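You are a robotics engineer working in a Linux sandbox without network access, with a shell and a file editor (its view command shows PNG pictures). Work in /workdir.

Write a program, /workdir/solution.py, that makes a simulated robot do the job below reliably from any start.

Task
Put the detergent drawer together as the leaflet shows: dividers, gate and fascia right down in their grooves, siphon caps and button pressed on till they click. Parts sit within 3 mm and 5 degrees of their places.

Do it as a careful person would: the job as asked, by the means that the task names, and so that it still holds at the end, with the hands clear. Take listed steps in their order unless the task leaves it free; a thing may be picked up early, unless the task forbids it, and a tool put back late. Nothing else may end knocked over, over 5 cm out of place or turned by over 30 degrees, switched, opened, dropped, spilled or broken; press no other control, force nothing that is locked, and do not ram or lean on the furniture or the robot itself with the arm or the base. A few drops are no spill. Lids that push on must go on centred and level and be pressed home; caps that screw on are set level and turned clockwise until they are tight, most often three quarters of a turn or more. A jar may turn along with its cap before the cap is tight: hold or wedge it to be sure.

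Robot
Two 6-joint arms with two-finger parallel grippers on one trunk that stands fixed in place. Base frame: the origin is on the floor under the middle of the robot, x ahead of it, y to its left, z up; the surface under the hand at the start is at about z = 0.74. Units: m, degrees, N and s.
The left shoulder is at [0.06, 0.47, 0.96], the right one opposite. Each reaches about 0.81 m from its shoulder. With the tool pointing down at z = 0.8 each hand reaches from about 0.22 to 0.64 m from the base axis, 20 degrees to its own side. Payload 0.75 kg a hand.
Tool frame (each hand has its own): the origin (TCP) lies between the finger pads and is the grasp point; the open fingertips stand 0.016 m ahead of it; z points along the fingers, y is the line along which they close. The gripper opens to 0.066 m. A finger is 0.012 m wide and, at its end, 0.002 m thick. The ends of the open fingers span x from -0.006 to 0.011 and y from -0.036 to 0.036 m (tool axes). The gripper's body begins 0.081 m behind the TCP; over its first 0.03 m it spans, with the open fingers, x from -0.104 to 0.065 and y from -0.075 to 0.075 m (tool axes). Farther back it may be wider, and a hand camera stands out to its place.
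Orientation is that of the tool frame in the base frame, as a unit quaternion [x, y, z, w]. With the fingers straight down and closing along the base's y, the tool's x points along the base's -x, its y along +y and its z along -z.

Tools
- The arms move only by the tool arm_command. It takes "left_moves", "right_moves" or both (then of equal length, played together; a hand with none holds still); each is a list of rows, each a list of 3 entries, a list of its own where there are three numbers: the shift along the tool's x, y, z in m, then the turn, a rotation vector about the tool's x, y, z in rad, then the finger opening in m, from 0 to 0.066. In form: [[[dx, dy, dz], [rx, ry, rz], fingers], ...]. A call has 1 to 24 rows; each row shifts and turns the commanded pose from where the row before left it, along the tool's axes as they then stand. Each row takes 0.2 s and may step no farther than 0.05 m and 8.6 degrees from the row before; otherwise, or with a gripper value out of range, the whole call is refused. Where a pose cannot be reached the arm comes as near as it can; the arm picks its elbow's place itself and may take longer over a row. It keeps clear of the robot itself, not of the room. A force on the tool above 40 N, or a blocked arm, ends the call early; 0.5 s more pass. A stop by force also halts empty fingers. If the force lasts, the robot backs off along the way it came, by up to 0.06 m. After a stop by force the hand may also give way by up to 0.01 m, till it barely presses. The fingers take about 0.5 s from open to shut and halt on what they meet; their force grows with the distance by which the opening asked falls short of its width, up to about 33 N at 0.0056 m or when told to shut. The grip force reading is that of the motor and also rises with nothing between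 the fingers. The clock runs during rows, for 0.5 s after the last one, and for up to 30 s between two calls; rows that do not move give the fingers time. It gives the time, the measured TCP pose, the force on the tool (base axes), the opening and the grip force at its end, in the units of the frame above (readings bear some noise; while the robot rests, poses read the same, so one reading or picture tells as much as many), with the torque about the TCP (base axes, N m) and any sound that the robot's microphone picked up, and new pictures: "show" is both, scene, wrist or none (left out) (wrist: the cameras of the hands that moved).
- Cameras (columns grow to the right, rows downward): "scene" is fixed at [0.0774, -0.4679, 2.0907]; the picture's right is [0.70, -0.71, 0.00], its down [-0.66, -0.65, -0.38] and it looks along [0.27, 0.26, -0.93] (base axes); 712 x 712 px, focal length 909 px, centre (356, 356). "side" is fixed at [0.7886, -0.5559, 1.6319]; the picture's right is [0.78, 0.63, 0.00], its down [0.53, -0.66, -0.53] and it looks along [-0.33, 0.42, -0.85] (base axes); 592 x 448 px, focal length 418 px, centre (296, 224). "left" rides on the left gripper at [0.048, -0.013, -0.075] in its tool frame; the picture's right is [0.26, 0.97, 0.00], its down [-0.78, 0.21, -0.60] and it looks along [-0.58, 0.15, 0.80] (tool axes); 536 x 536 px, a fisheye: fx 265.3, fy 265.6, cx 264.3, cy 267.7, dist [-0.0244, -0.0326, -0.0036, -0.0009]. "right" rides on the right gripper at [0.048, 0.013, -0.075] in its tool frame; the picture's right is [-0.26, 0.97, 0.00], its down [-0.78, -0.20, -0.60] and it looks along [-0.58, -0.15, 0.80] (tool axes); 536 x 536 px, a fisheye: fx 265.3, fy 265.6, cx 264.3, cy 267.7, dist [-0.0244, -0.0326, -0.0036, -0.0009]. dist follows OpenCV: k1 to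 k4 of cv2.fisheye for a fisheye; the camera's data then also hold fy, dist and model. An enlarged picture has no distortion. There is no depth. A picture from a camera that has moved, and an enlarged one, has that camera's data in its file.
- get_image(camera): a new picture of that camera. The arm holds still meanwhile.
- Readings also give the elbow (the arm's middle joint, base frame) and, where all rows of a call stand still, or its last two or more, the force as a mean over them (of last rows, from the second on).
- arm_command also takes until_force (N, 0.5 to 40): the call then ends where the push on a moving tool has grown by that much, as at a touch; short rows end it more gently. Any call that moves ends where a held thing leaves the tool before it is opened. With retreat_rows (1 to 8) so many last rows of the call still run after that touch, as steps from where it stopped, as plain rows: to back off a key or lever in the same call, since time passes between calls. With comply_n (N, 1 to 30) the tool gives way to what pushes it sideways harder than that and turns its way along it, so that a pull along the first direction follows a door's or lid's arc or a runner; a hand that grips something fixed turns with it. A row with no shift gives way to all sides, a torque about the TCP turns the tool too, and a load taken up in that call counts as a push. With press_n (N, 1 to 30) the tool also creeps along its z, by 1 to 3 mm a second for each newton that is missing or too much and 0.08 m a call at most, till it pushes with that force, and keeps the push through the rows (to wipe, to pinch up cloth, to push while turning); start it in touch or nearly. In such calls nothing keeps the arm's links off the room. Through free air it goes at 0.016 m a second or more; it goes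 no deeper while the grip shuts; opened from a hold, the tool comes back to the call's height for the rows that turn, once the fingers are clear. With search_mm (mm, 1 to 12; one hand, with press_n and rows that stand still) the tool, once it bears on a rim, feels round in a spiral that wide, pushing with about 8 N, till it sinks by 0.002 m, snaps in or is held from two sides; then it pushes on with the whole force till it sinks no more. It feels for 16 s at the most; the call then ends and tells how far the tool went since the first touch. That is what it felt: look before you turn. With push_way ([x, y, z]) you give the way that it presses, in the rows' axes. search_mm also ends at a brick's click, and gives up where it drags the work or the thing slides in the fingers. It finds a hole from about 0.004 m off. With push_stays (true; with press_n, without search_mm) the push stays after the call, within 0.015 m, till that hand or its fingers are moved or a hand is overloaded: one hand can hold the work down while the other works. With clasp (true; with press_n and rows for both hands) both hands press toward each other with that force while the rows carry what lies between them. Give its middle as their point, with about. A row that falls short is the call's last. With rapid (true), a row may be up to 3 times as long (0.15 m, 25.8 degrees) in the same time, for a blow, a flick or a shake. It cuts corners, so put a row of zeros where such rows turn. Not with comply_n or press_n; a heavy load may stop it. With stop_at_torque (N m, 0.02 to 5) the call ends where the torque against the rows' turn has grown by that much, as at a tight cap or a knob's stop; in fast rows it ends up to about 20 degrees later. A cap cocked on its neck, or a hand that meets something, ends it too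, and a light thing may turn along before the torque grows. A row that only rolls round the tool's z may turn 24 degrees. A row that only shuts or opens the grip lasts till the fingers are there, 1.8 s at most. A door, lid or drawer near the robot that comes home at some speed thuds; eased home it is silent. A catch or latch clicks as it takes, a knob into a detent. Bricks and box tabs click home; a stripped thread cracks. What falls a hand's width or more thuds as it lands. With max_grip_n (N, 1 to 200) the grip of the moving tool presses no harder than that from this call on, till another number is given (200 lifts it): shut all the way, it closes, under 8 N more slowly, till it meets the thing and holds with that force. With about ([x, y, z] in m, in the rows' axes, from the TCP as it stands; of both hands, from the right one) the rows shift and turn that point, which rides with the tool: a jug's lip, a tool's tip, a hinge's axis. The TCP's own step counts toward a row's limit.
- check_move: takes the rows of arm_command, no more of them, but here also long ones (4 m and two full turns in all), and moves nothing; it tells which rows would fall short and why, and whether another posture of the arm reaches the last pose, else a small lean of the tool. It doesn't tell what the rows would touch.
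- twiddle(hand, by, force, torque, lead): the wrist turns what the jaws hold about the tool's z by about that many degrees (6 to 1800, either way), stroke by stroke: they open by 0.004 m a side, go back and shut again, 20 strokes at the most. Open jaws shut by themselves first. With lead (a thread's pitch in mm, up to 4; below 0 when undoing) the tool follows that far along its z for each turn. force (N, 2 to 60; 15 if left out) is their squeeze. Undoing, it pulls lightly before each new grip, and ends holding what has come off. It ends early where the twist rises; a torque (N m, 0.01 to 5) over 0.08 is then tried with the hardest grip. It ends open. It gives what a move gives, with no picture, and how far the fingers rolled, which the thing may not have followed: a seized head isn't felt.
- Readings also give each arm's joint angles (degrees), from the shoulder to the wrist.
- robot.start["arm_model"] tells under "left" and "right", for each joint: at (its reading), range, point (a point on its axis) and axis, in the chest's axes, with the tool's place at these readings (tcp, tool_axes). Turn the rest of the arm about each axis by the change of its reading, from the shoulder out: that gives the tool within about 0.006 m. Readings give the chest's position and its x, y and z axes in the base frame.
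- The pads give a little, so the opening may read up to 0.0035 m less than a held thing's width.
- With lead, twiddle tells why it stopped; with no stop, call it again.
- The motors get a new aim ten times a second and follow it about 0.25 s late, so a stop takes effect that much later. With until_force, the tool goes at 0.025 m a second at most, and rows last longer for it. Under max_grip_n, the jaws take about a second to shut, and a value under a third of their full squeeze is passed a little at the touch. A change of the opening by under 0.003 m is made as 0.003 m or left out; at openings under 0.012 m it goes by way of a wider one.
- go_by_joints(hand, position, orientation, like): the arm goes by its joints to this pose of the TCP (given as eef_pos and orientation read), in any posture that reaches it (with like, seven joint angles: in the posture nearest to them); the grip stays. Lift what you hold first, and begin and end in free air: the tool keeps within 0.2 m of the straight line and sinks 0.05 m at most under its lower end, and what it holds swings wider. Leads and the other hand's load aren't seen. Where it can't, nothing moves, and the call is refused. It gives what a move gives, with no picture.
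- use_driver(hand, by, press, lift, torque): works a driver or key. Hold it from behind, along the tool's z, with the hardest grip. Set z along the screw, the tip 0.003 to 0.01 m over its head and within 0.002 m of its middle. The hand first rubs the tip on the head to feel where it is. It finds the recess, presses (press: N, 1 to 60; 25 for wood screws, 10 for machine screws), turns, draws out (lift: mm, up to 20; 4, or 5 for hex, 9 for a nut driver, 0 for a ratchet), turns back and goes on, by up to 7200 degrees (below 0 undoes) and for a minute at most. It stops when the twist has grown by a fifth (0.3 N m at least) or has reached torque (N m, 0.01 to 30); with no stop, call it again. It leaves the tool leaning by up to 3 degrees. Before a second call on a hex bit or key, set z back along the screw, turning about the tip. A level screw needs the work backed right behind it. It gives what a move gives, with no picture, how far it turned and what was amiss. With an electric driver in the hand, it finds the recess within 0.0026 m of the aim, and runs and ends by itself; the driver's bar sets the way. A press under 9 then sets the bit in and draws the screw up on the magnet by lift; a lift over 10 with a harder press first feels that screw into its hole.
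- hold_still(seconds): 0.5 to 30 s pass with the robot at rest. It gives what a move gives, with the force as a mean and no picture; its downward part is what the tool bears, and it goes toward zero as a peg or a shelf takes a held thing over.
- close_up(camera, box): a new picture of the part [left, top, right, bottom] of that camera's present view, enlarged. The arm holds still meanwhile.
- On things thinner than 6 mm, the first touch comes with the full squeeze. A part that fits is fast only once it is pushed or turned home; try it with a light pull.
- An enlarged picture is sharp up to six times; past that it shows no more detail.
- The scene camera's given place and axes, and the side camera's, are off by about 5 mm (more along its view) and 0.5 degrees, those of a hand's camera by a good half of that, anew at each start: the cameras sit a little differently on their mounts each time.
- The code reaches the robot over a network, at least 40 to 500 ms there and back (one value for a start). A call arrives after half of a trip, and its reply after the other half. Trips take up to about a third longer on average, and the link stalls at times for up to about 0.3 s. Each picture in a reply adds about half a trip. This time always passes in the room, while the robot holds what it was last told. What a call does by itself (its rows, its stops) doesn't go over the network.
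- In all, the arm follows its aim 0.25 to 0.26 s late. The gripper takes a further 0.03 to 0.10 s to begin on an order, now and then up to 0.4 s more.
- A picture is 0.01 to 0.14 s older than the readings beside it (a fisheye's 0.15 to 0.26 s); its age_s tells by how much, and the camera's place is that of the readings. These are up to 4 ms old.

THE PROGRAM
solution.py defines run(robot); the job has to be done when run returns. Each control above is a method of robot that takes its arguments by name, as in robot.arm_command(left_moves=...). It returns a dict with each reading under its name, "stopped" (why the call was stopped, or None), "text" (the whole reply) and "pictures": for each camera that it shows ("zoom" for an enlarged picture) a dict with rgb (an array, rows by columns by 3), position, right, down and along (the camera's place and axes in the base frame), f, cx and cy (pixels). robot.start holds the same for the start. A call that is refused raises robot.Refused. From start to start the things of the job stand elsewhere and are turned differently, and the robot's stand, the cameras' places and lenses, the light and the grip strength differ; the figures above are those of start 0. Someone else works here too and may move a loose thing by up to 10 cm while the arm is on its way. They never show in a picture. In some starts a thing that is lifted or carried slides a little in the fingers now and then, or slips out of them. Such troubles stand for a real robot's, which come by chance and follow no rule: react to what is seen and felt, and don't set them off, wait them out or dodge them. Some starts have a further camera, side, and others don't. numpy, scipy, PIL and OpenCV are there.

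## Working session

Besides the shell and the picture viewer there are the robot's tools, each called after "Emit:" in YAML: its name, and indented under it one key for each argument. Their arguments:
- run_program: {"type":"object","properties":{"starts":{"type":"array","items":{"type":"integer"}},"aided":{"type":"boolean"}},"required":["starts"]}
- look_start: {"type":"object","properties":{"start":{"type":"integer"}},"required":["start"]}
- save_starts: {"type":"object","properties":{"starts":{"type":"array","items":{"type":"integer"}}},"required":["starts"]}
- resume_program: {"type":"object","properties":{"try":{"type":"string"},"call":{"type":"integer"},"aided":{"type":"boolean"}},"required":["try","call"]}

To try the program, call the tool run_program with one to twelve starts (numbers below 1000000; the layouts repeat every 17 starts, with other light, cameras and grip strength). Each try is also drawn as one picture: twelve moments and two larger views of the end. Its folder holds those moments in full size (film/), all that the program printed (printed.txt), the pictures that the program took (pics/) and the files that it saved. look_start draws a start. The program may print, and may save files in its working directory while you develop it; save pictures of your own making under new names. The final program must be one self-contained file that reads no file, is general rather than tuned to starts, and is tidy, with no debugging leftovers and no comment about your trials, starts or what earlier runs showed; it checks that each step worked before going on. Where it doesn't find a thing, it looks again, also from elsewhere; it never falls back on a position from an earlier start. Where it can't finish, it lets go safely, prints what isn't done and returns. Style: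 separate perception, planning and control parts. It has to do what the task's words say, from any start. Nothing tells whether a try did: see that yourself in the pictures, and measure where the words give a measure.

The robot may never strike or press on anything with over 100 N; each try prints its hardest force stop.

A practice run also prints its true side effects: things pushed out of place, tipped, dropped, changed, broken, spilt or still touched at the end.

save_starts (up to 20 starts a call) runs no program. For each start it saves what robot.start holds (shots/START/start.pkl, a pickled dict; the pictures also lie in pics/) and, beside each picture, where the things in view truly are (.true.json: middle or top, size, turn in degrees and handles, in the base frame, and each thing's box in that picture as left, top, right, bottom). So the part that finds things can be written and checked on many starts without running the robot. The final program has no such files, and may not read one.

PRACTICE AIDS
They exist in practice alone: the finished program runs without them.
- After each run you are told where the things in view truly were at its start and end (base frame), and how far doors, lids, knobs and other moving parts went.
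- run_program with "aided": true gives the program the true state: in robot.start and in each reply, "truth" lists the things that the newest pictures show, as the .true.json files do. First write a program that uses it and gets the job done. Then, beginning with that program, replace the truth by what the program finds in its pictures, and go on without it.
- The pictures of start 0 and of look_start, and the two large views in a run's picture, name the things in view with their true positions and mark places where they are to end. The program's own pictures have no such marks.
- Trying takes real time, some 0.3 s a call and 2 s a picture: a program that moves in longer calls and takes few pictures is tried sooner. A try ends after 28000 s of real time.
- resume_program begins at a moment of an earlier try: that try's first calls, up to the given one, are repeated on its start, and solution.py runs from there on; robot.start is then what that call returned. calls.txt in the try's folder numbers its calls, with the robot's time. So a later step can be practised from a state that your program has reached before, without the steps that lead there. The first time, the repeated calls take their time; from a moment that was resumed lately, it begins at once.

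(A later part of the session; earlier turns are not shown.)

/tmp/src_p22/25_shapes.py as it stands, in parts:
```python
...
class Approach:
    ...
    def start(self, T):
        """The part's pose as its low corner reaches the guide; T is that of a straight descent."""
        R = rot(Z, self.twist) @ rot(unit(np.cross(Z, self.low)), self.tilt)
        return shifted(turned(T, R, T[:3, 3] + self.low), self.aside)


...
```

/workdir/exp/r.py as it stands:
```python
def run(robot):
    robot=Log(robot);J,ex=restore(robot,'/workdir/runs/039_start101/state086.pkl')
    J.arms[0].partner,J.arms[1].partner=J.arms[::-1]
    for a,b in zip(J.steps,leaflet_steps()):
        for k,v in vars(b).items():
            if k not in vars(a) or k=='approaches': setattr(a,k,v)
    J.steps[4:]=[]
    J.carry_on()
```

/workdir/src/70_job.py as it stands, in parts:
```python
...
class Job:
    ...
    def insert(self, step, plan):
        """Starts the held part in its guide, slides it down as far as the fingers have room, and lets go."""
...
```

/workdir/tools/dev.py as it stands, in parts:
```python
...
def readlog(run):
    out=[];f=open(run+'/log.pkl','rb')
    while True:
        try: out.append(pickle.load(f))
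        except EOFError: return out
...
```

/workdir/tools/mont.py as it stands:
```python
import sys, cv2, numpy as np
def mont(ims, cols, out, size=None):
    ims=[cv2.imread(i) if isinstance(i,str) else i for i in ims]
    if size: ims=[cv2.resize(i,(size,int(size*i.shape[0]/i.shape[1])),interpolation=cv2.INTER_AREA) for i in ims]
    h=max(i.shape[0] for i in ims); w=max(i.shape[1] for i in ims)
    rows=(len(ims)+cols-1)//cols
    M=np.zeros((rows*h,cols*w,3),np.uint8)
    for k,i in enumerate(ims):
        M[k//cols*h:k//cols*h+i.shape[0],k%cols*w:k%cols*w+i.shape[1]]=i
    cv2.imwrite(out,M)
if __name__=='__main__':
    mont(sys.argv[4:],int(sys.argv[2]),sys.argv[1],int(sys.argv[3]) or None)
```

View /workdir/view/a.png

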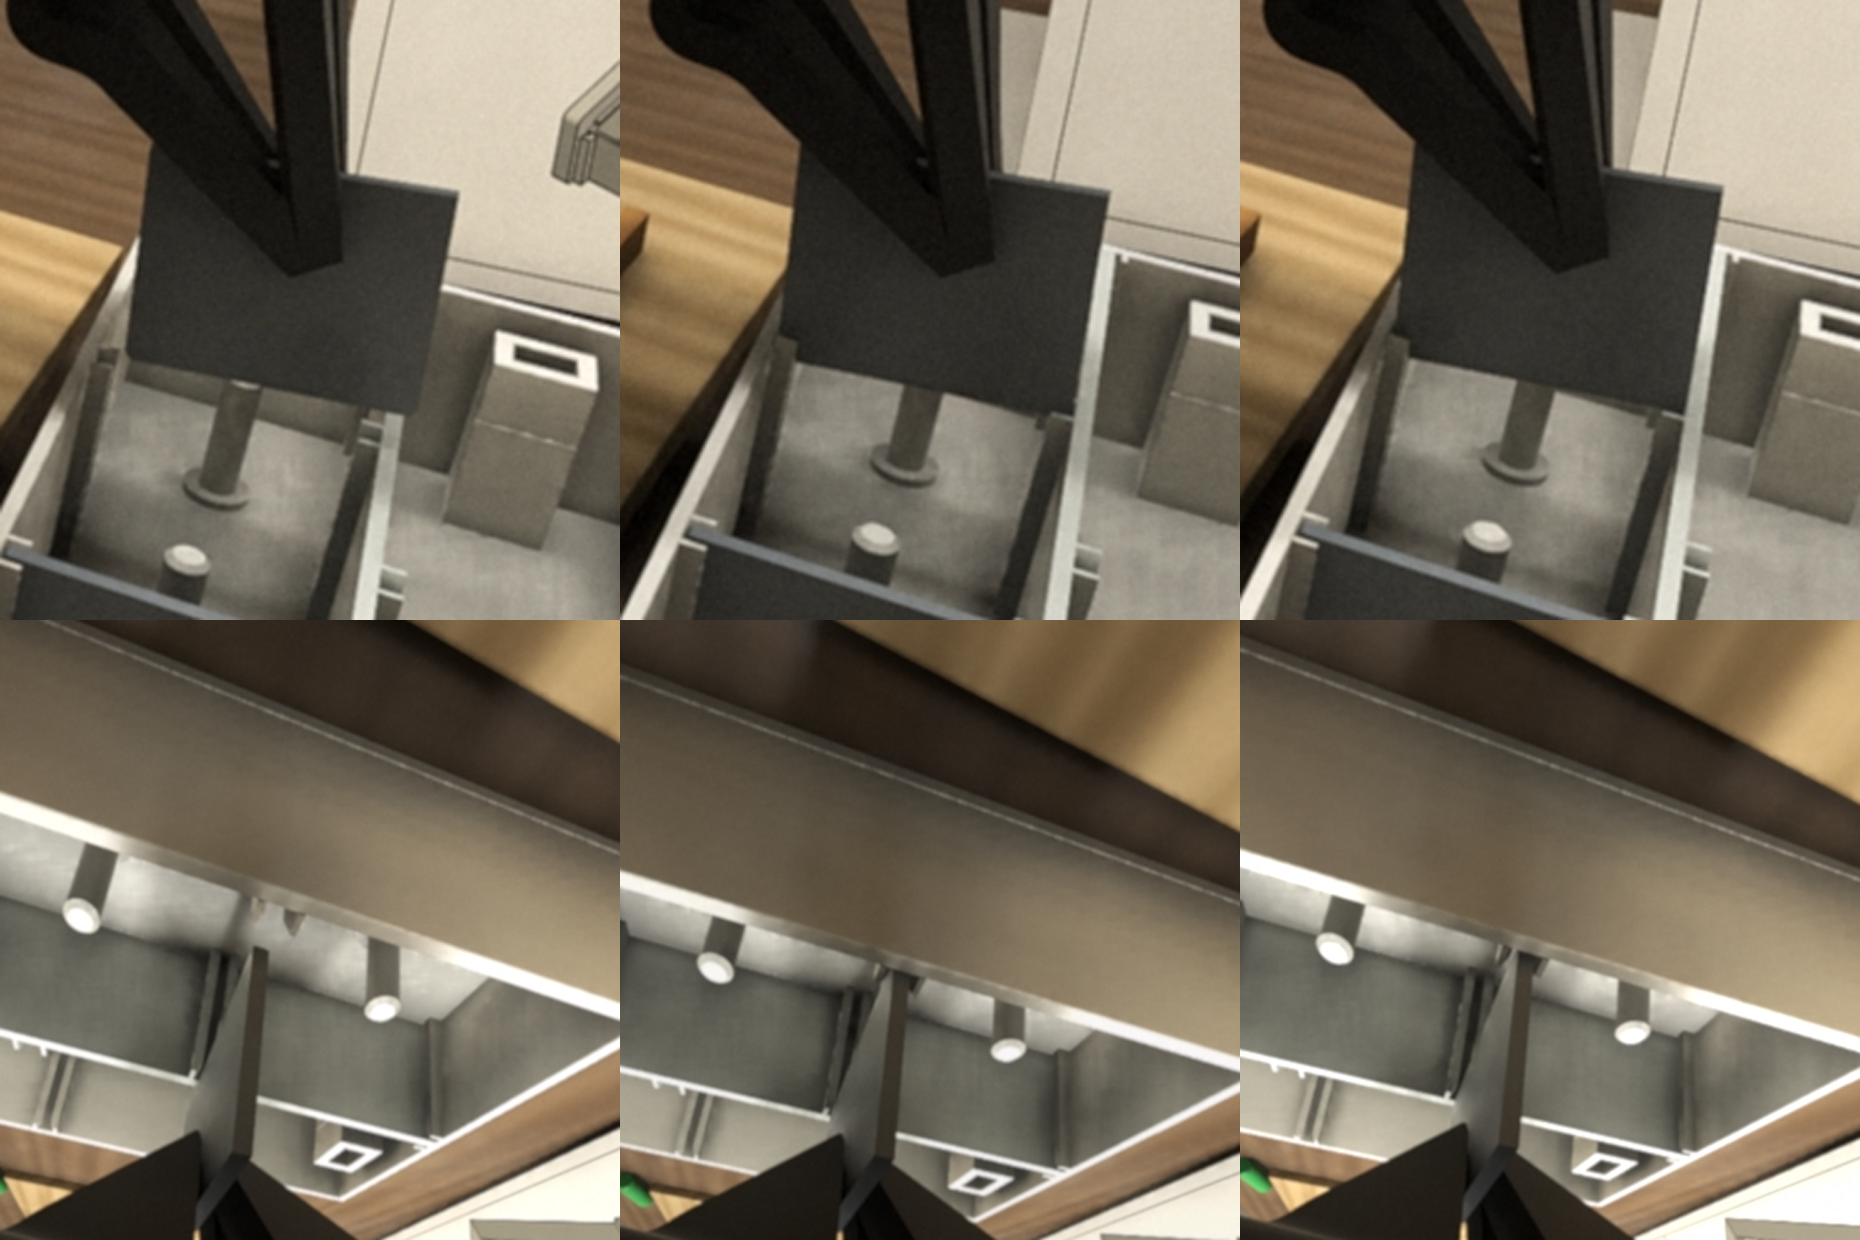

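```bash
cd /workdir && grep -n -B3 -A2 "STOPPED" runs/040_start101/notes.txt | cut -c1-330; python3 - <<'EOF'
import sys;sys.path.insert(0,'tools')
from dev import *
L=readlog('runs/040_start101')
for i,e in enumerate(L):
    if 'out of reach' in e[2].get('text',''):
        print(i+86,e[0],list(e[1]),len(list(e[1].values())[0]));print(L[i-1][2].get('right_joint angles'),e[2]['right_joint angles'],e[2]['right_eef_pos'],e[2]['left_eef_pos']);print(e[2]['text'][:700])
print(L[0][2].get('arm_model',{}).get('right',{}).get('range'))
EOF
python3 -c "
import pickle;d=pickle.load(open('/workdir/shots/0/start.pkl','rb'));print(d['arm_model']['right']['range'])"
```

```text
259-[278 590s]   in hand [0. 0. 0. 0. 0. 0.]
260-[278 590s] look 116 [ 0.57 -0.66 -0.67 -0.14 -0.17 -0.17] drawe:0.62 divid:0.66 gate:0.39 long :0.59 fasci:0.57 short:0.51
261-[281 610s] checkpoint hover
262:[282 614s] STOPPED right None [0.3 0.2 1. ] ["right hand out of reach, approached as far as the arm can: row 12 (row 12: the arm would meet the robot's body; short by 0.006 m and 3.0 degrees)"]
263-[282 614s] TROUBLE the right arm was stopped: out of reach
264-[282 614s] checkpoint trouble
--
269-[294 634s] survey [('drawer', np.float64(0.76)), ('long divider', np.float64(0.59)), ('short divider', np.float64(0.51)), ('short divider', np.float64(0.0)), ('siphon board', np.float64(0.73)), ('divider board', np.float64(0.71)), ('gate', np.float64(0.39)), ('leaflet', np.float64(0.66))]
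270-[294 634s] next gate -3.0 -3.0 best -1.1
271-[296 654s] checkpoint hover
272:[297 658s] STOPPED right None [-0.3  0.9  1.4] ["right hand out of reach, approached as far as the arm can: row 14 (row 14: the arm would meet the robot's body; short by 0.01 m and 4.0 degrees)"]
273-[297 658s] TROUBLE the right arm was stopped: out of reach
274-[297 658s] checkpoint trouble
282 arm_command ['right_moves'] 16
[94.4, -19.9, 0.0, 108.8, -2.3, 90.7, 1.3] [109.3, 21.9, 0.0, 111.5, -59.5, 92.8, 14.0] [0.1204, -0.1221, 0.9432] [0.3796, -0.0737, 0.8594]
time: 614.8
left_eef_pos: [0.3796, -0.0737, 0.8594]
left_orientation: [-0.683, 0.703, -0.15, -0.126]
left_wrist_force: [3.3, -6.7, 0.1]
left_wrist_torque: [0.17, 0.02, -0.03]
left_width: 0.0021
left_grip_force: 33.4
left_joint angles: [56.1, 50.4, 0.0, 51.4, 12.9, 58.9, 139.6]
left_elbow: [0.21, 0.247, 1.1048]
right_eef_pos: [0.1204, -0.1221, 0.9432]
right_orientation: [0.706, -0.411, 0.52, -0.249]
right_wrist_force: [0.3, 0.2, 1.0]
right_wrist_torque: [0.02, 0.2, 0.07]
right_width: 0.0659
right_grip_force: 0.0
right_joint angles: [109.3, 21.9, 0.0, 111.5, -59.5, 92.8, 14.0]
right_elbow: [0.005, -0.3119, 1.216]
right hand out of reach, approached as far as the arm can: row 12 (row 12: the ar
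297 arm_command ['right_moves'] 17
[94.0, -19.9, 0.0, 108.7, -2.1, 91.0, 0.7] [109.4, 22.9, 0.0, 111.3, -61.3, 92.9, 14.1] [0.1211, -0.1169, 0.9423] [0.3817, -0.072, 0.8616]
time: 658.4
left_eef_pos: [0.3817, -0.072, 0.8616]
left_orientation: [-0.682, 0.705, -0.149, -0.123]
left_wrist_force: [0.0, 0.8, -1.4]
left_wrist_torque: [-0.08, -0.07, 0.0]
left_width: 0.0021
left_grip_force: 33.0
left_joint angles: [55.9, 50.4, 0.0, 51.0, 12.5, 59.6, 139.5]
left_elbow: [0.211, 0.2469, 1.105]
right_eef_pos: [0.1211, -0.1169, 0.9423]
right_orientation: [0.704, -0.398, 0.528, -0.258]
right_wrist_force: [-0.3, 0.9, 1.4]
right_wrist_torque: [0.02, 0.11, 0.0]
right_width: 0.0659
right_grip_force: 0.1
right_joint angles: [109.4, 22.9, 0.0, 111.3, -61.3, 92.9, 14.1]
right_elbow: [0.0031, -0.308, 1.2132]
right hand out of reach, approached as far as the arm can: row 14 (row 14: th
[[-175.0, 175.0], [-104.0, 70.0], [0.0, 0.0], [2.0, 178.0], [-175.0, 175.0], [-105.0, 126.0], [-175.0, 175.0]]
[[-175.0, 175.0], [-104.0, 70.0], [0.0, 0.0], [2.0, 178.0], [-175.0, 175.0], [-105.0, 126.0], [-175.0, 175.0]]
```

```bash
cd /workdir && wc -l src/* && cat tools/mk.sh tools/rs.sh exp/e21.py
```

```text
    10 src/00_head.py
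    50 src/05_dev.py
   135 src/10_geometry.py
    66 src/20_kinematics.py
   175 src/25_shapes.py
   124 src/27_gripper.py
   402 src/30_edges.py
    64 src/35_calibration.py
   107 src/40_cameras.py
   408 src/45_survey.py
   270 src/47_world.py
   246 src/50_planning.py
   449 src/55_stations.py
   151 src/60_arm.py
   466 src/70_job.py
  3123 total
#!/bin/bash
# dev build: src + experiment
cd /workdir; for f in src/*.py $1; do cat $f; echo; echo; done > solution.py; python3 -c "import ast;ast.parse(open('solution.py').read())"
#!/bin/bash
# rs.sh RUN CALL : build a solution that resumes from a checkpoint
cat > /workdir/exp/r.py <<F
def run(robot):
    robot=Log(robot);J,ex=restore(robot,'/workdir/runs/$1/state$(printf %03d $2).pkl')
    J.arms[0].partner,J.arms[1].partner=J.arms[::-1]
    for a,b in zip(J.steps,leaflet_steps()):
        for k,v in vars(b).items():
            if k not in vars(a) or k=='approaches': setattr(a,k,v)
    ${3:-pass}
    J.carry_on()
F
/workdir/tools/mk.sh exp/r.py
def run(robot):
    robot=Log(robot);J=Job(robot);J.run()
```

```bash
cd /workdir && cat src/70_job.py
```

```text
# ======================================================================================
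# Control: the job
# ======================================================================================

WATCH_FROM = 0
HEDGES = ((0, 0), (0, 0), (-2.5, 0), (2.5, 0), (0, 1.8), (0, -1.8), (-4.5, 0), (4.5, 0))


class Job:
    def __init__(self, robot):
        self.robot, self.world = robot, World(robot)
        self.arms = [Arm(robot, "left"), Arm(robot, "right")]
        self.arms[0].partner, self.arms[1].partner = self.arms[::-1]
        self.steps, self.upset = leaflet_steps(), False

    # ---- getting about ----

    def go(self, arm, goal):
        """Takes one tool to a pose, with the other one out of the way."""
        if goal is not arm.rest:
            self.park(arm.partner)
        relief, arm.bound_for = Relief(self.world.obstacles()), goal
        goal = shifted(goal, Z * np.clip(relief.rise(goal[None], arm.opening, 4)[0] + 0.006, 0, 0.1))
        arm.trim = np.zeros(6)
        arm.follow(plan_way(arm, goal, relief))

    def park(self, arm):
        if gap(arm.tool(), arm.rest)[0] > 0.04:
            self.go(arm, arm.rest)

    def find_mount(self, arm):
        views, widths = [], []
        for opening in (0.02, 0.045):
            arm.grip(opening)
            views.append(arm.camera.view(apply(arm.tool(), box((-0.02, 0.02), (-0.035, 0.035), (0, 0.02))), arm.width))
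            widths.append(arm.width)
        arm.camera.find_mount(views, widths)

    def see(self, arm, points, thing, **options):
        """Looks, and makes sure that a thing is there."""
        clear = 0.18 if thing.name == "button" else 0.28
        views = self.world.look(arm, points, **options)
        if thing.score < clear and "sought" not in options:
            views = self.world.look(arm, points, sought=thing, **options)
        if thing.score < clear:
            raise Trouble("the %s is not where it was" % thing.name)
        return views

    def post_watcher(self, holder):
        """Brings the free hand to where it sees the held part from the side; tells whether it got there."""
        watcher, drawer = holder.partner, self.world.drawer
        way = not watcher.holds and plan_side_view(watcher, holder, Relief(self.world.obstacles()))
        if not way:
            return False
        watcher.opening = WIDEST
        watcher.follow(way)
        self.world.look(watcher, drawer.corners())
        return drawer.score > 0.35

    # ---- taking and letting go ----

    def inspect(self, plan):
        """Has a close look at what is to be taken."""
        arm, thing = plan.arm, plan.thing
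        arm.grip(WIDEST)
        self.go(arm, shifted(thing.pose() @ plan.grip, 0.07 * Z))
        region = cube(apply(thing.pose(), plan.grip[:3, 3]), 0.07)
        if thing.name in ("cap", "button"):
            self.world.look(arm, region, sought=thing)
            region = cube(thing.middle(), 0.035)
        self.see(arm, region, thing, sought=thing, doubted=True)
        if thing.name == "cap" and thing.lies():
            self.see_ends(arm, thing)
        thing.square_up()

    def see_ends(self, arm, cap):
        """Looks at a lying cap from beyond either end till it is clear which one is open."""
        for tool in plan_end_views(arm, cap):
            if cap.certainty < 0.7:
                self.go(arm, tool)
                self.world.look(arm, cube(cap.middle(), 0.06), cap.corners(), sought=cap, doubted=True)

    def take(self, plan):
        """Shuts the fingers on a thing, unless a last look shows that it lies otherwise; tells whether it did."""
        arm, thing, world = plan.arm, plan.thing, self.world
        note("take", thing.name, arm.side, round(plan.quality, 2), "lean", lean(thing.pose() @ plan.grip).round(), plan.grip[:3, 3] / MM, plan.width, plan.room)  #DEV

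        def grip(height=0.0):
            return shifted(thing.pose() @ plan.grip, height * Z)

        def look(**options):
            self.see(arm, cube(apply(grip(), FINGERTIP), 0.035), thing, **options)

        if (np.array(gap(arm.tool(), grip(0.07))) > (0.015, 5)).any():
            self.go(arm, grip(0.07))
        arm.grip(plan.width + plan.room)
        arm.line(grip(0.028))
        expected = grip()
        look(sought=thing, doubted=thing.score < 0.45 or thing.name in ("button", "fascia"))
        if (np.array(gap(expected, grip())) > (0.02, 15)).any() or Relief(world.obstacles()).hand_rise(grip()[None], 0) > 0:
            note("lies otherwise", gap(expected, grip()))  #DEV
            arm.line(shifted(expected, 0.07 * Z))
            return False
        clear = max(thing.corners()[:, 2].max() - apply(grip(), FINGERTIP)[2], 0.004) + 0.004
        arm.aim(grip(min(clear, 0.018)), -Z, FINGERTIP, 0.8)
        look()
        if not self.lower_fingers(arm, grip()):
            raise Trouble("the fingers do not get to the %s" % thing.name)
        arm.grip(0)
        note("gripped", difference(arm.tool() @ pose(FINGERTIP), grip() @ pose(FINGERTIP))[:3] / MM, arm.width)  #DEV
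        if not arm.has(plan.width):
            arm.grip(plan.width + plan.room)
            raise Trouble("the fingers missed the %s" % thing.name)
        thing.grip, thing.may_seat, arm.holds, arm.held_width = plan.grip, plan.seats, thing, plan.width
        thing.as_gripped = thing.between_pads(inverse(arm.tool()) @ thing.pose())
        thing.attach(arm.frame, thing.as_gripped)
        return True

    @staticmethod
    def lower_fingers(arm, goal):
        """Brings the open fingers down to a pose, or onto the floor just above it; tells whether they got there."""
        trim, height, short = arm.trim, 0.0, 0.0
        for tries in range(8):
            miss = arm.aim(shifted(goal, height * Z), -Z, FINGERTIP, 0.6)
            if np.abs(miss @ goal[:3, :3]).max() < (1.1 + tries / 6) * MM or norm(miss) > 0.005 and norm(arm.force()) > 18:
                break
            if short > 0.0015 and -miss[2] > 0.75 * short:
                arm.trim, height, short = trim, height - miss[2], 0.0
                note("floor", height / MM)  #DEV
                if height > 0.0045:
                    return False
            else:
                short = -miss[2]
        return norm(miss) < 0.004

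    def pick_up(self, plan):
        arm, thing = plan.arm, plan.thing
        if not self.take(plan):
            return False
        arm.line(shifted(arm.tool(), 0.04 * Z), 0.04)
        self.world.look(arm, cube(thing.middle(), 0.06), thing.corners(), sought=thing, aloft=True)
        if not arm.has(plan.width):
            raise Trouble("the %s slipped from the fingers" % thing.name)
        return True

    def let_go(self, arm, parent=None):
        """Opens the fingers and lifts them off; what they held is then fixed to the parent frame."""
        thing = arm.holds
        T = thing.pose() if parent is None else inverse(parent.world()) @ thing.pose()
        thing.attach(parent, T)
        thing.grip, arm.holds = None, None
        arm.grip(arm.held_width + ROOM_TO_LEAVE)
        arm.line(shifted(arm.tool(), 0.035 * Z))

    # ---- the three kinds of move ----

    def slide(self, plan):
        """Slides the drawer along the table."""
        arm, drawer = plan.arm, plan.thing
        note("slide to", plan.goal[:2, 3], heading(plan.goal[:3, 0]), len(plan.way))  #DEV
        if not self.take(plan):
            return
        start = drawer.pose()
        tools = [shifted(T, 0.0015 * Z) @ inverse(drawer.frame.T) for T in [start] + plan.way[1:]]
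        arm.follow([arm.calibration.joints_for(between(a, b, share)) for a, b in zip(tools, tools[1:]) for share in (1 / 3, 2 / 3, 1)])
        self.let_go(arm)
        drawer.frame.T = flat_pose(*drawer.pose()[:2, 3], TABLE, heading(drawer.pose()[:3, 0]))
        arm.grip(WIDEST)
        self.see(arm, drawer.corners(), drawer, sought=drawer)
        note("slid to", drawer.pose()[:2, 3], heading(drawer.pose()[:3, 0]))  #DEV

    def set_down(self, plan):
        """Puts the held part on the table, to take it anew."""
        arm, thing, world = plan.arm, plan.thing, self.world
        note("set down at", plan.goal[:3, 3], plan.goal[2, :3])  #DEV

        def tool(height):
            return shifted(plan.goal, height * Z) @ inverse(thing.frame.T)

        self.go(arm, tool(0.03))
        world.look(arm, cube(thing.middle() - 0.03 * Z, 0.1), thing.corners(), sought=thing, aloft=True)
        arm.aim(tool(0.006), -Z, FINGERTIP, 0.9)
        arm.aim(tool(-0.001), -Z, FINGERTIP, 0.0, back=0.009)
        self.let_go(arm)
        thing.frame.T = come_to_rest(thing.kind, turned(thing.pose(), level(thing.pose()), thing.middle()), world.boards)
        arm.grip(WIDEST)
        self.see(arm, cube(thing.middle(), 0.1), thing, sought=thing, doubted=True)
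        thing.square_up()

    def insert(self, step, plan):
        """Starts the held part in its guide, slides it down as far as the fingers have room, and lets go."""
        arm, thing, drawer = plan.arm, plan.thing, self.world.drawer
        entry = Entry(step, plan, drawer)

        def look(**options):
            views = self.see(arm, entry.region(), drawer, detail=entry.detail(), **options)
            if watched:
                self.world.watch(arm.partner, thing, views[-1])
            note("rel", (entry.feet_from(entry.goal) - step.entry * Z).ravel() / MM, round(entry.off_line(), 1))  #DEV
            if not arm.has(arm.held_width):
                raise Trouble("the %s slipped from the fingers" % thing.name)

        step.goal = entry.goal
        for each in self.arms:
            each.heard_click = False
        self.go(arm, entry.tool_aloft())
        checkpoint(self, "hover", plan=plan)  #DEV
        watched = False
        for attempt, hedge in enumerate(HEDGES):
            if attempt == WATCH_FROM:
                watched = self.post_watcher(arm)
            look(sought=drawer, aloft=not watched)
            thing.may_seat &= gap(thing.frame.T, thing.as_gripped)[1] < 25
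            if not thing.may_seat:
                raise Trouble("the %s is not the right way round in the fingers" % thing.name)
            entry.hedge(*hedge)
            self.line_up(arm, entry, look)
            if self.enter(arm, entry, look) and self.descend(arm, entry, look):
                break
            arm.line(shifted(arm.tool(), (max(entry.depth(), 0) + 0.02) * Z), 0.03)
            arm.line(entry.tool_aloft())
        else:
            step.failures += 1
            thing.may_seat = step.failures % 2 == 1 and thing.name != "cap"
            raise Trouble("the %s does not enter its guide" % step.name)
        self.let_go(arm, drawer.frame)
        thing.frame.T, thing.seated, step.thing = step.goal, True, thing
        checkpoint(self, "released", plan=plan)  #DEV

    @staticmethod
    def line_up(arm, entry, look):
        """Comes at the guide anew till the part stands just before it, and in line with it."""
        pivot = apply(entry.thing.frame.T, entry.feet.mean(0))
        arm.aim(entry.tool_before(0.009), entry.way(), pivot, 0.9)
        look()
        for tries in range(14):
            arm.aim(entry.tool_before(0.003 / -entry.approach.way[2]), entry.way(), pivot, 0.45)
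            if entry.off_line() < 1 + tries / 14:
                look()
                if entry.off_line() < 1.15 + tries / 14:
                    return

    @staticmethod
    def enter(arm, entry, look):
        """Goes on into the mouth of the guide; tells whether the part is in it."""
        arm.advance(entry.way() * (entry.feet_from(entry.mouth)[0, 2] + entry.approach.depth) / -entry.approach.way[2])
        look(sought=entry.drawer)
        for least in (-0.001, 0.0025, 0.0035):
            if entry.depth() < 0.0015 and entry.depths().max() > least and not entry.tips_over():
                arm.advance(-0.003 * Z)
                look()
        return entry.depth() > 0.0015 and entry.in_guide()

    def descend(self, arm, entry, look):
        """Slides the part down as far as the fingers have room; tells whether it may be let go."""
        step, around = entry.step, Relief(self.world.obstacles())
        rise = max(around.rise(entry.tool_for(entry.goal)[None], arm.held_width + room, 2)[0] for room in (0, ROOM_TO_LEAVE))
        rise = np.clip(rise, step.rests_at + 0.0005, step.release)
        note("down", rise)  #DEV
        if step.clicks:
            arm.advance(Z * min(rise + entry.depth() - step.entry, 0))
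            look()  #DEV
            return True
        arm.line(entry.tool_for(shifted(entry.goal, rise * Z)), 0.02)
        look(sought=entry.drawer)
        return entry.depth() > min(0.012, 0.3 * step.entry) and entry.in_guide()

    # ---- making sure ----

    def off_seat(self, arm, thing, seat):
        """Looks at a part in the drawer; tells how far it is from its seat: sideways and at its highest corner."""
        drawer, thing.frame.T = self.world.drawer, seat
        self.see(arm, cube(thing.middle(), 0.06), drawer, sought=drawer, checked=thing)
        moves = apply(thing.frame.T, thing.kind.corners) - apply(seat, thing.kind.corners)
        note("off seat", thing.name, round(thing.score, 2), moves.mean(0) / MM, moves[:, 2].max() / MM)  #DEV
        return norm(moves.mean(0)[:2]), moves[:, 2].max()

    def clicked(self):
        return any(arm.heard_click for arm in self.arms)

    def press(self, step):
        """Pushes a part down with the shut fingertips, harder till it is home; tells the arm, and whether it is."""
        world, thing = self.world, step.thing

        def top():
            return apply(thing.pose(), thing.kind.top)

        def over(height):
            return shifted(tool, top() + height * Z - apply(tool, FINGERTIP))

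        arm, tool = plan_press(self.arms, thing, Relief(world.obstacles()))
        self.go(arm, over(0.035))
        arm.grip(0)
        self.off_seat(arm, thing, step.goal)
        arm.aim(over(0.012), -Z, FINGERTIP, 0.8)
        self.see(arm, cube(top(), 0.05), world.drawer)
        for tries in range(6):
            arm.aim(over(0.004), -Z, FINGERTIP, 0.6)
            if norm((apply(arm.tool(), FINGERTIP) - top())[:2]) < (1.3 + tries / 3) * MM:
                break
        before = apply(arm.tool(), FINGERTIP)  #DEV
        for force in (9, 16, 23, 30) if step.clicks else (6, 12, 18):
            arm.press(force, 2)
            proud = (apply(arm.tool(), FINGERTIP) - apply(world.drawer.pose() @ step.goal, thing.kind.top))[2]
            note("pressed", force, lean(tool).round(), (apply(arm.tool(), FINGERTIP) - before) / MM, arm.force(), "proud", round(proud / MM, 1))  #DEV
            home = self.clicked() if step.clicks else proud < 0.004
            if home:
                break
        arm.advance(0.05 * Z, 0.05)
        arm.anchor()
        arm.line(over(0.035))
        return arm, home

    def secure(self, arm, step):
        """Checks the part that was put in, and presses it home if it needs that.

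        Seen from above, a plate's height is known only roughly; in doubt it is pressed and felt.
        """
        felt_home = False
        for tries in range(3):
            if tries or not arm:
                arm, felt_home = self.press(step)
            aside, above = self.off_seat(arm, step.thing, step.goal)
            looks_home = step.thing.score > 0.2 and aside < 0.002 and above < max(0.002, 0.16 * step.entry * felt_home)
            if self.clicked() if step.clicks else looks_home:
                step.thing.frame.T, step.done = step.goal, True
                return
        raise Trouble("the %s is not right down" % step.name)

    def look_in_seat(self, step):
        """A part that was lost over its guide may have dropped into it."""
        world, thing = self.world, Thing(step.name, step.goal)
        thing.attach(world.drawer.frame, step.goal)
        thing.seated = True
        others = [t for t in world.things if t.seated or t.name != step.name or norm(t.middle() - thing.middle()) > 0.03]
        arm, tool = plan_press(self.arms, thing, Relief(world.obstacles()))
        arm.grip(WIDEST)
        self.go(arm, shifted(tool, 0.04 * Z))
        before, world.things = world.things, others + [thing]
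        try:
            if self.off_seat(arm, thing, step.goal)[0] < 0.002 and thing.score > 0.35:
                step.thing = thing
        finally:
            if not step.thing:
                world.things = before
        step.goal = step.thing and step.goal

    # ---- the whole ----

    def do(self, step):
        """Gets a step's part into the drawer, sliding that or setting the part down on the way if need be."""
        done = []
        while len(done) < 10:
            what, plan = plan_next(self.world, self.arms, self.steps, step, done)
            done.append(what)
            if what == "slide":
                self.inspect(plan)
                self.slide(plan)
                continue
            if not plan.arm.holds:
                self.inspect(plan)
                aim = step if what == "seat" else None
                plan = plan_again(self.world, plan, aim)
                plan = plan and self.pick_up(plan) and plan_again(self.world, plan, aim)
            if plan and what != "seat":
                self.set_down(plan)
            elif plan:
                self.insert(step, plan)
                self.secure(plan.arm, step)
                checkpoint(self, "done " + step.name)  #DEV
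                return
        raise Trouble("the %s does not get to its place" % step.name)

    def make_sure_of(self, name):
        """Sees to it that a loose part of this name is known; looks again, more closely and from elsewhere."""
        world, parts = self.world, [step.name for step in self.steps]

        if not world.loose(name):
            self.start_afresh(zoom=5)
        for arm, tool in plan_search(world, self.arms) if not world.loose(name) else ():
            arm.grip(WIDEST)
            self.go(arm, tool)
            world.search_from(arm, parts)
            if world.loose(name):
                break
        if not world.loose(name):
            raise Trouble("the %s is nowhere to be seen" % name)

    def prepare(self):
        for arm in self.arms:
            arm.anchor()
            self.find_mount(arm)
            self.park(arm)
        self.world.survey([step.name for step in self.steps])

    def free_hand(self, arm):
        """After a mishap: lifts a hand clear; it keeps a part that it still holds."""
        if not arm.anchored:
            arm.anchor()
        thing = arm.holds
        if thing and (thing.name == "drawer" or not arm.has(arm.held_width)):
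            self.let_go(arm)
        elif not thing and arm.width > arm.opening + 0.0007:
            arm.grip(arm.width + ROOM_TO_LEAVE)
        if apply(arm.tool(), FINGERTIP)[2] < TABLE + 0.12:
            arm.line(shifted(arm.tool(), 0.06 * Z), 0.04)
        self.park(arm)

    def start_afresh(self, zoom=3):
        for arm in sorted(self.arms, key=lambda arm: -gap(arm.tool(), arm.rest)[0]):
            self.free_hand(arm)
        self.world.survey([step.name for step in self.steps], zoom)

    def put_away(self):
        """Sets down whatever part is in a hand."""
        for arm in self.arms:
            if arm.holds:
                plan = plan_putting_away(self.world, arm)
                self.set_down(plan)

    def persist(self, action, tries):
        """Tries an action till it goes through, starting afresh after each mishap; tells whether it did."""
        for attempt in range(tries):
            try:
                if self.upset:
                    self.start_afresh(zoom=3 + attempt // 2 % 2)
                self.upset = False
                action()
                return True
            except Exception as trouble:
                if not isinstance(trouble, Trouble): note(__import__("traceback").format_exc())  #DEV
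                note("TROUBLE", trouble)  #DEV
                print(trouble)
                self.upset = True
                for arm in self.arms:
                    arm.snags += [arm.bound_for] * (arm.bound_for is not arm.rest)
                    arm.bound_for = arm.rest
                checkpoint(self, "trouble")  #DEV
        return False

    def carry_out(self, step):
        if step.goal is not None and not step.thing and not any(arm.holds for arm in self.arms):
            self.look_in_seat(step)
        if step.thing:
            plan = step.name == "fascia" and plan_freeing(self.world, self.arms, step)
            if plan:
                self.inspect(plan)
                self.slide(plan)
            self.secure(None, step)
        else:
            self.make_sure_of(step.name)
            self.do(step)

    def run(self):
        self.persist(self.prepare, 3)
        checkpoint(self, "surveyed")  #DEV
        self.carry_on()

    def carry_on(self):
        for step in self.steps:
            if not step.done and not self.persist(lambda: self.carry_out(step), 6):  #DEV
                break
        self.persist(self.put_away, 3)
        self.persist(self.start_afresh, 2)
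        missing = [step.name for step in self.steps if not step.done]
        print("Not done: " + ", ".join(missing) if missing else "The drawer is put together.")
```

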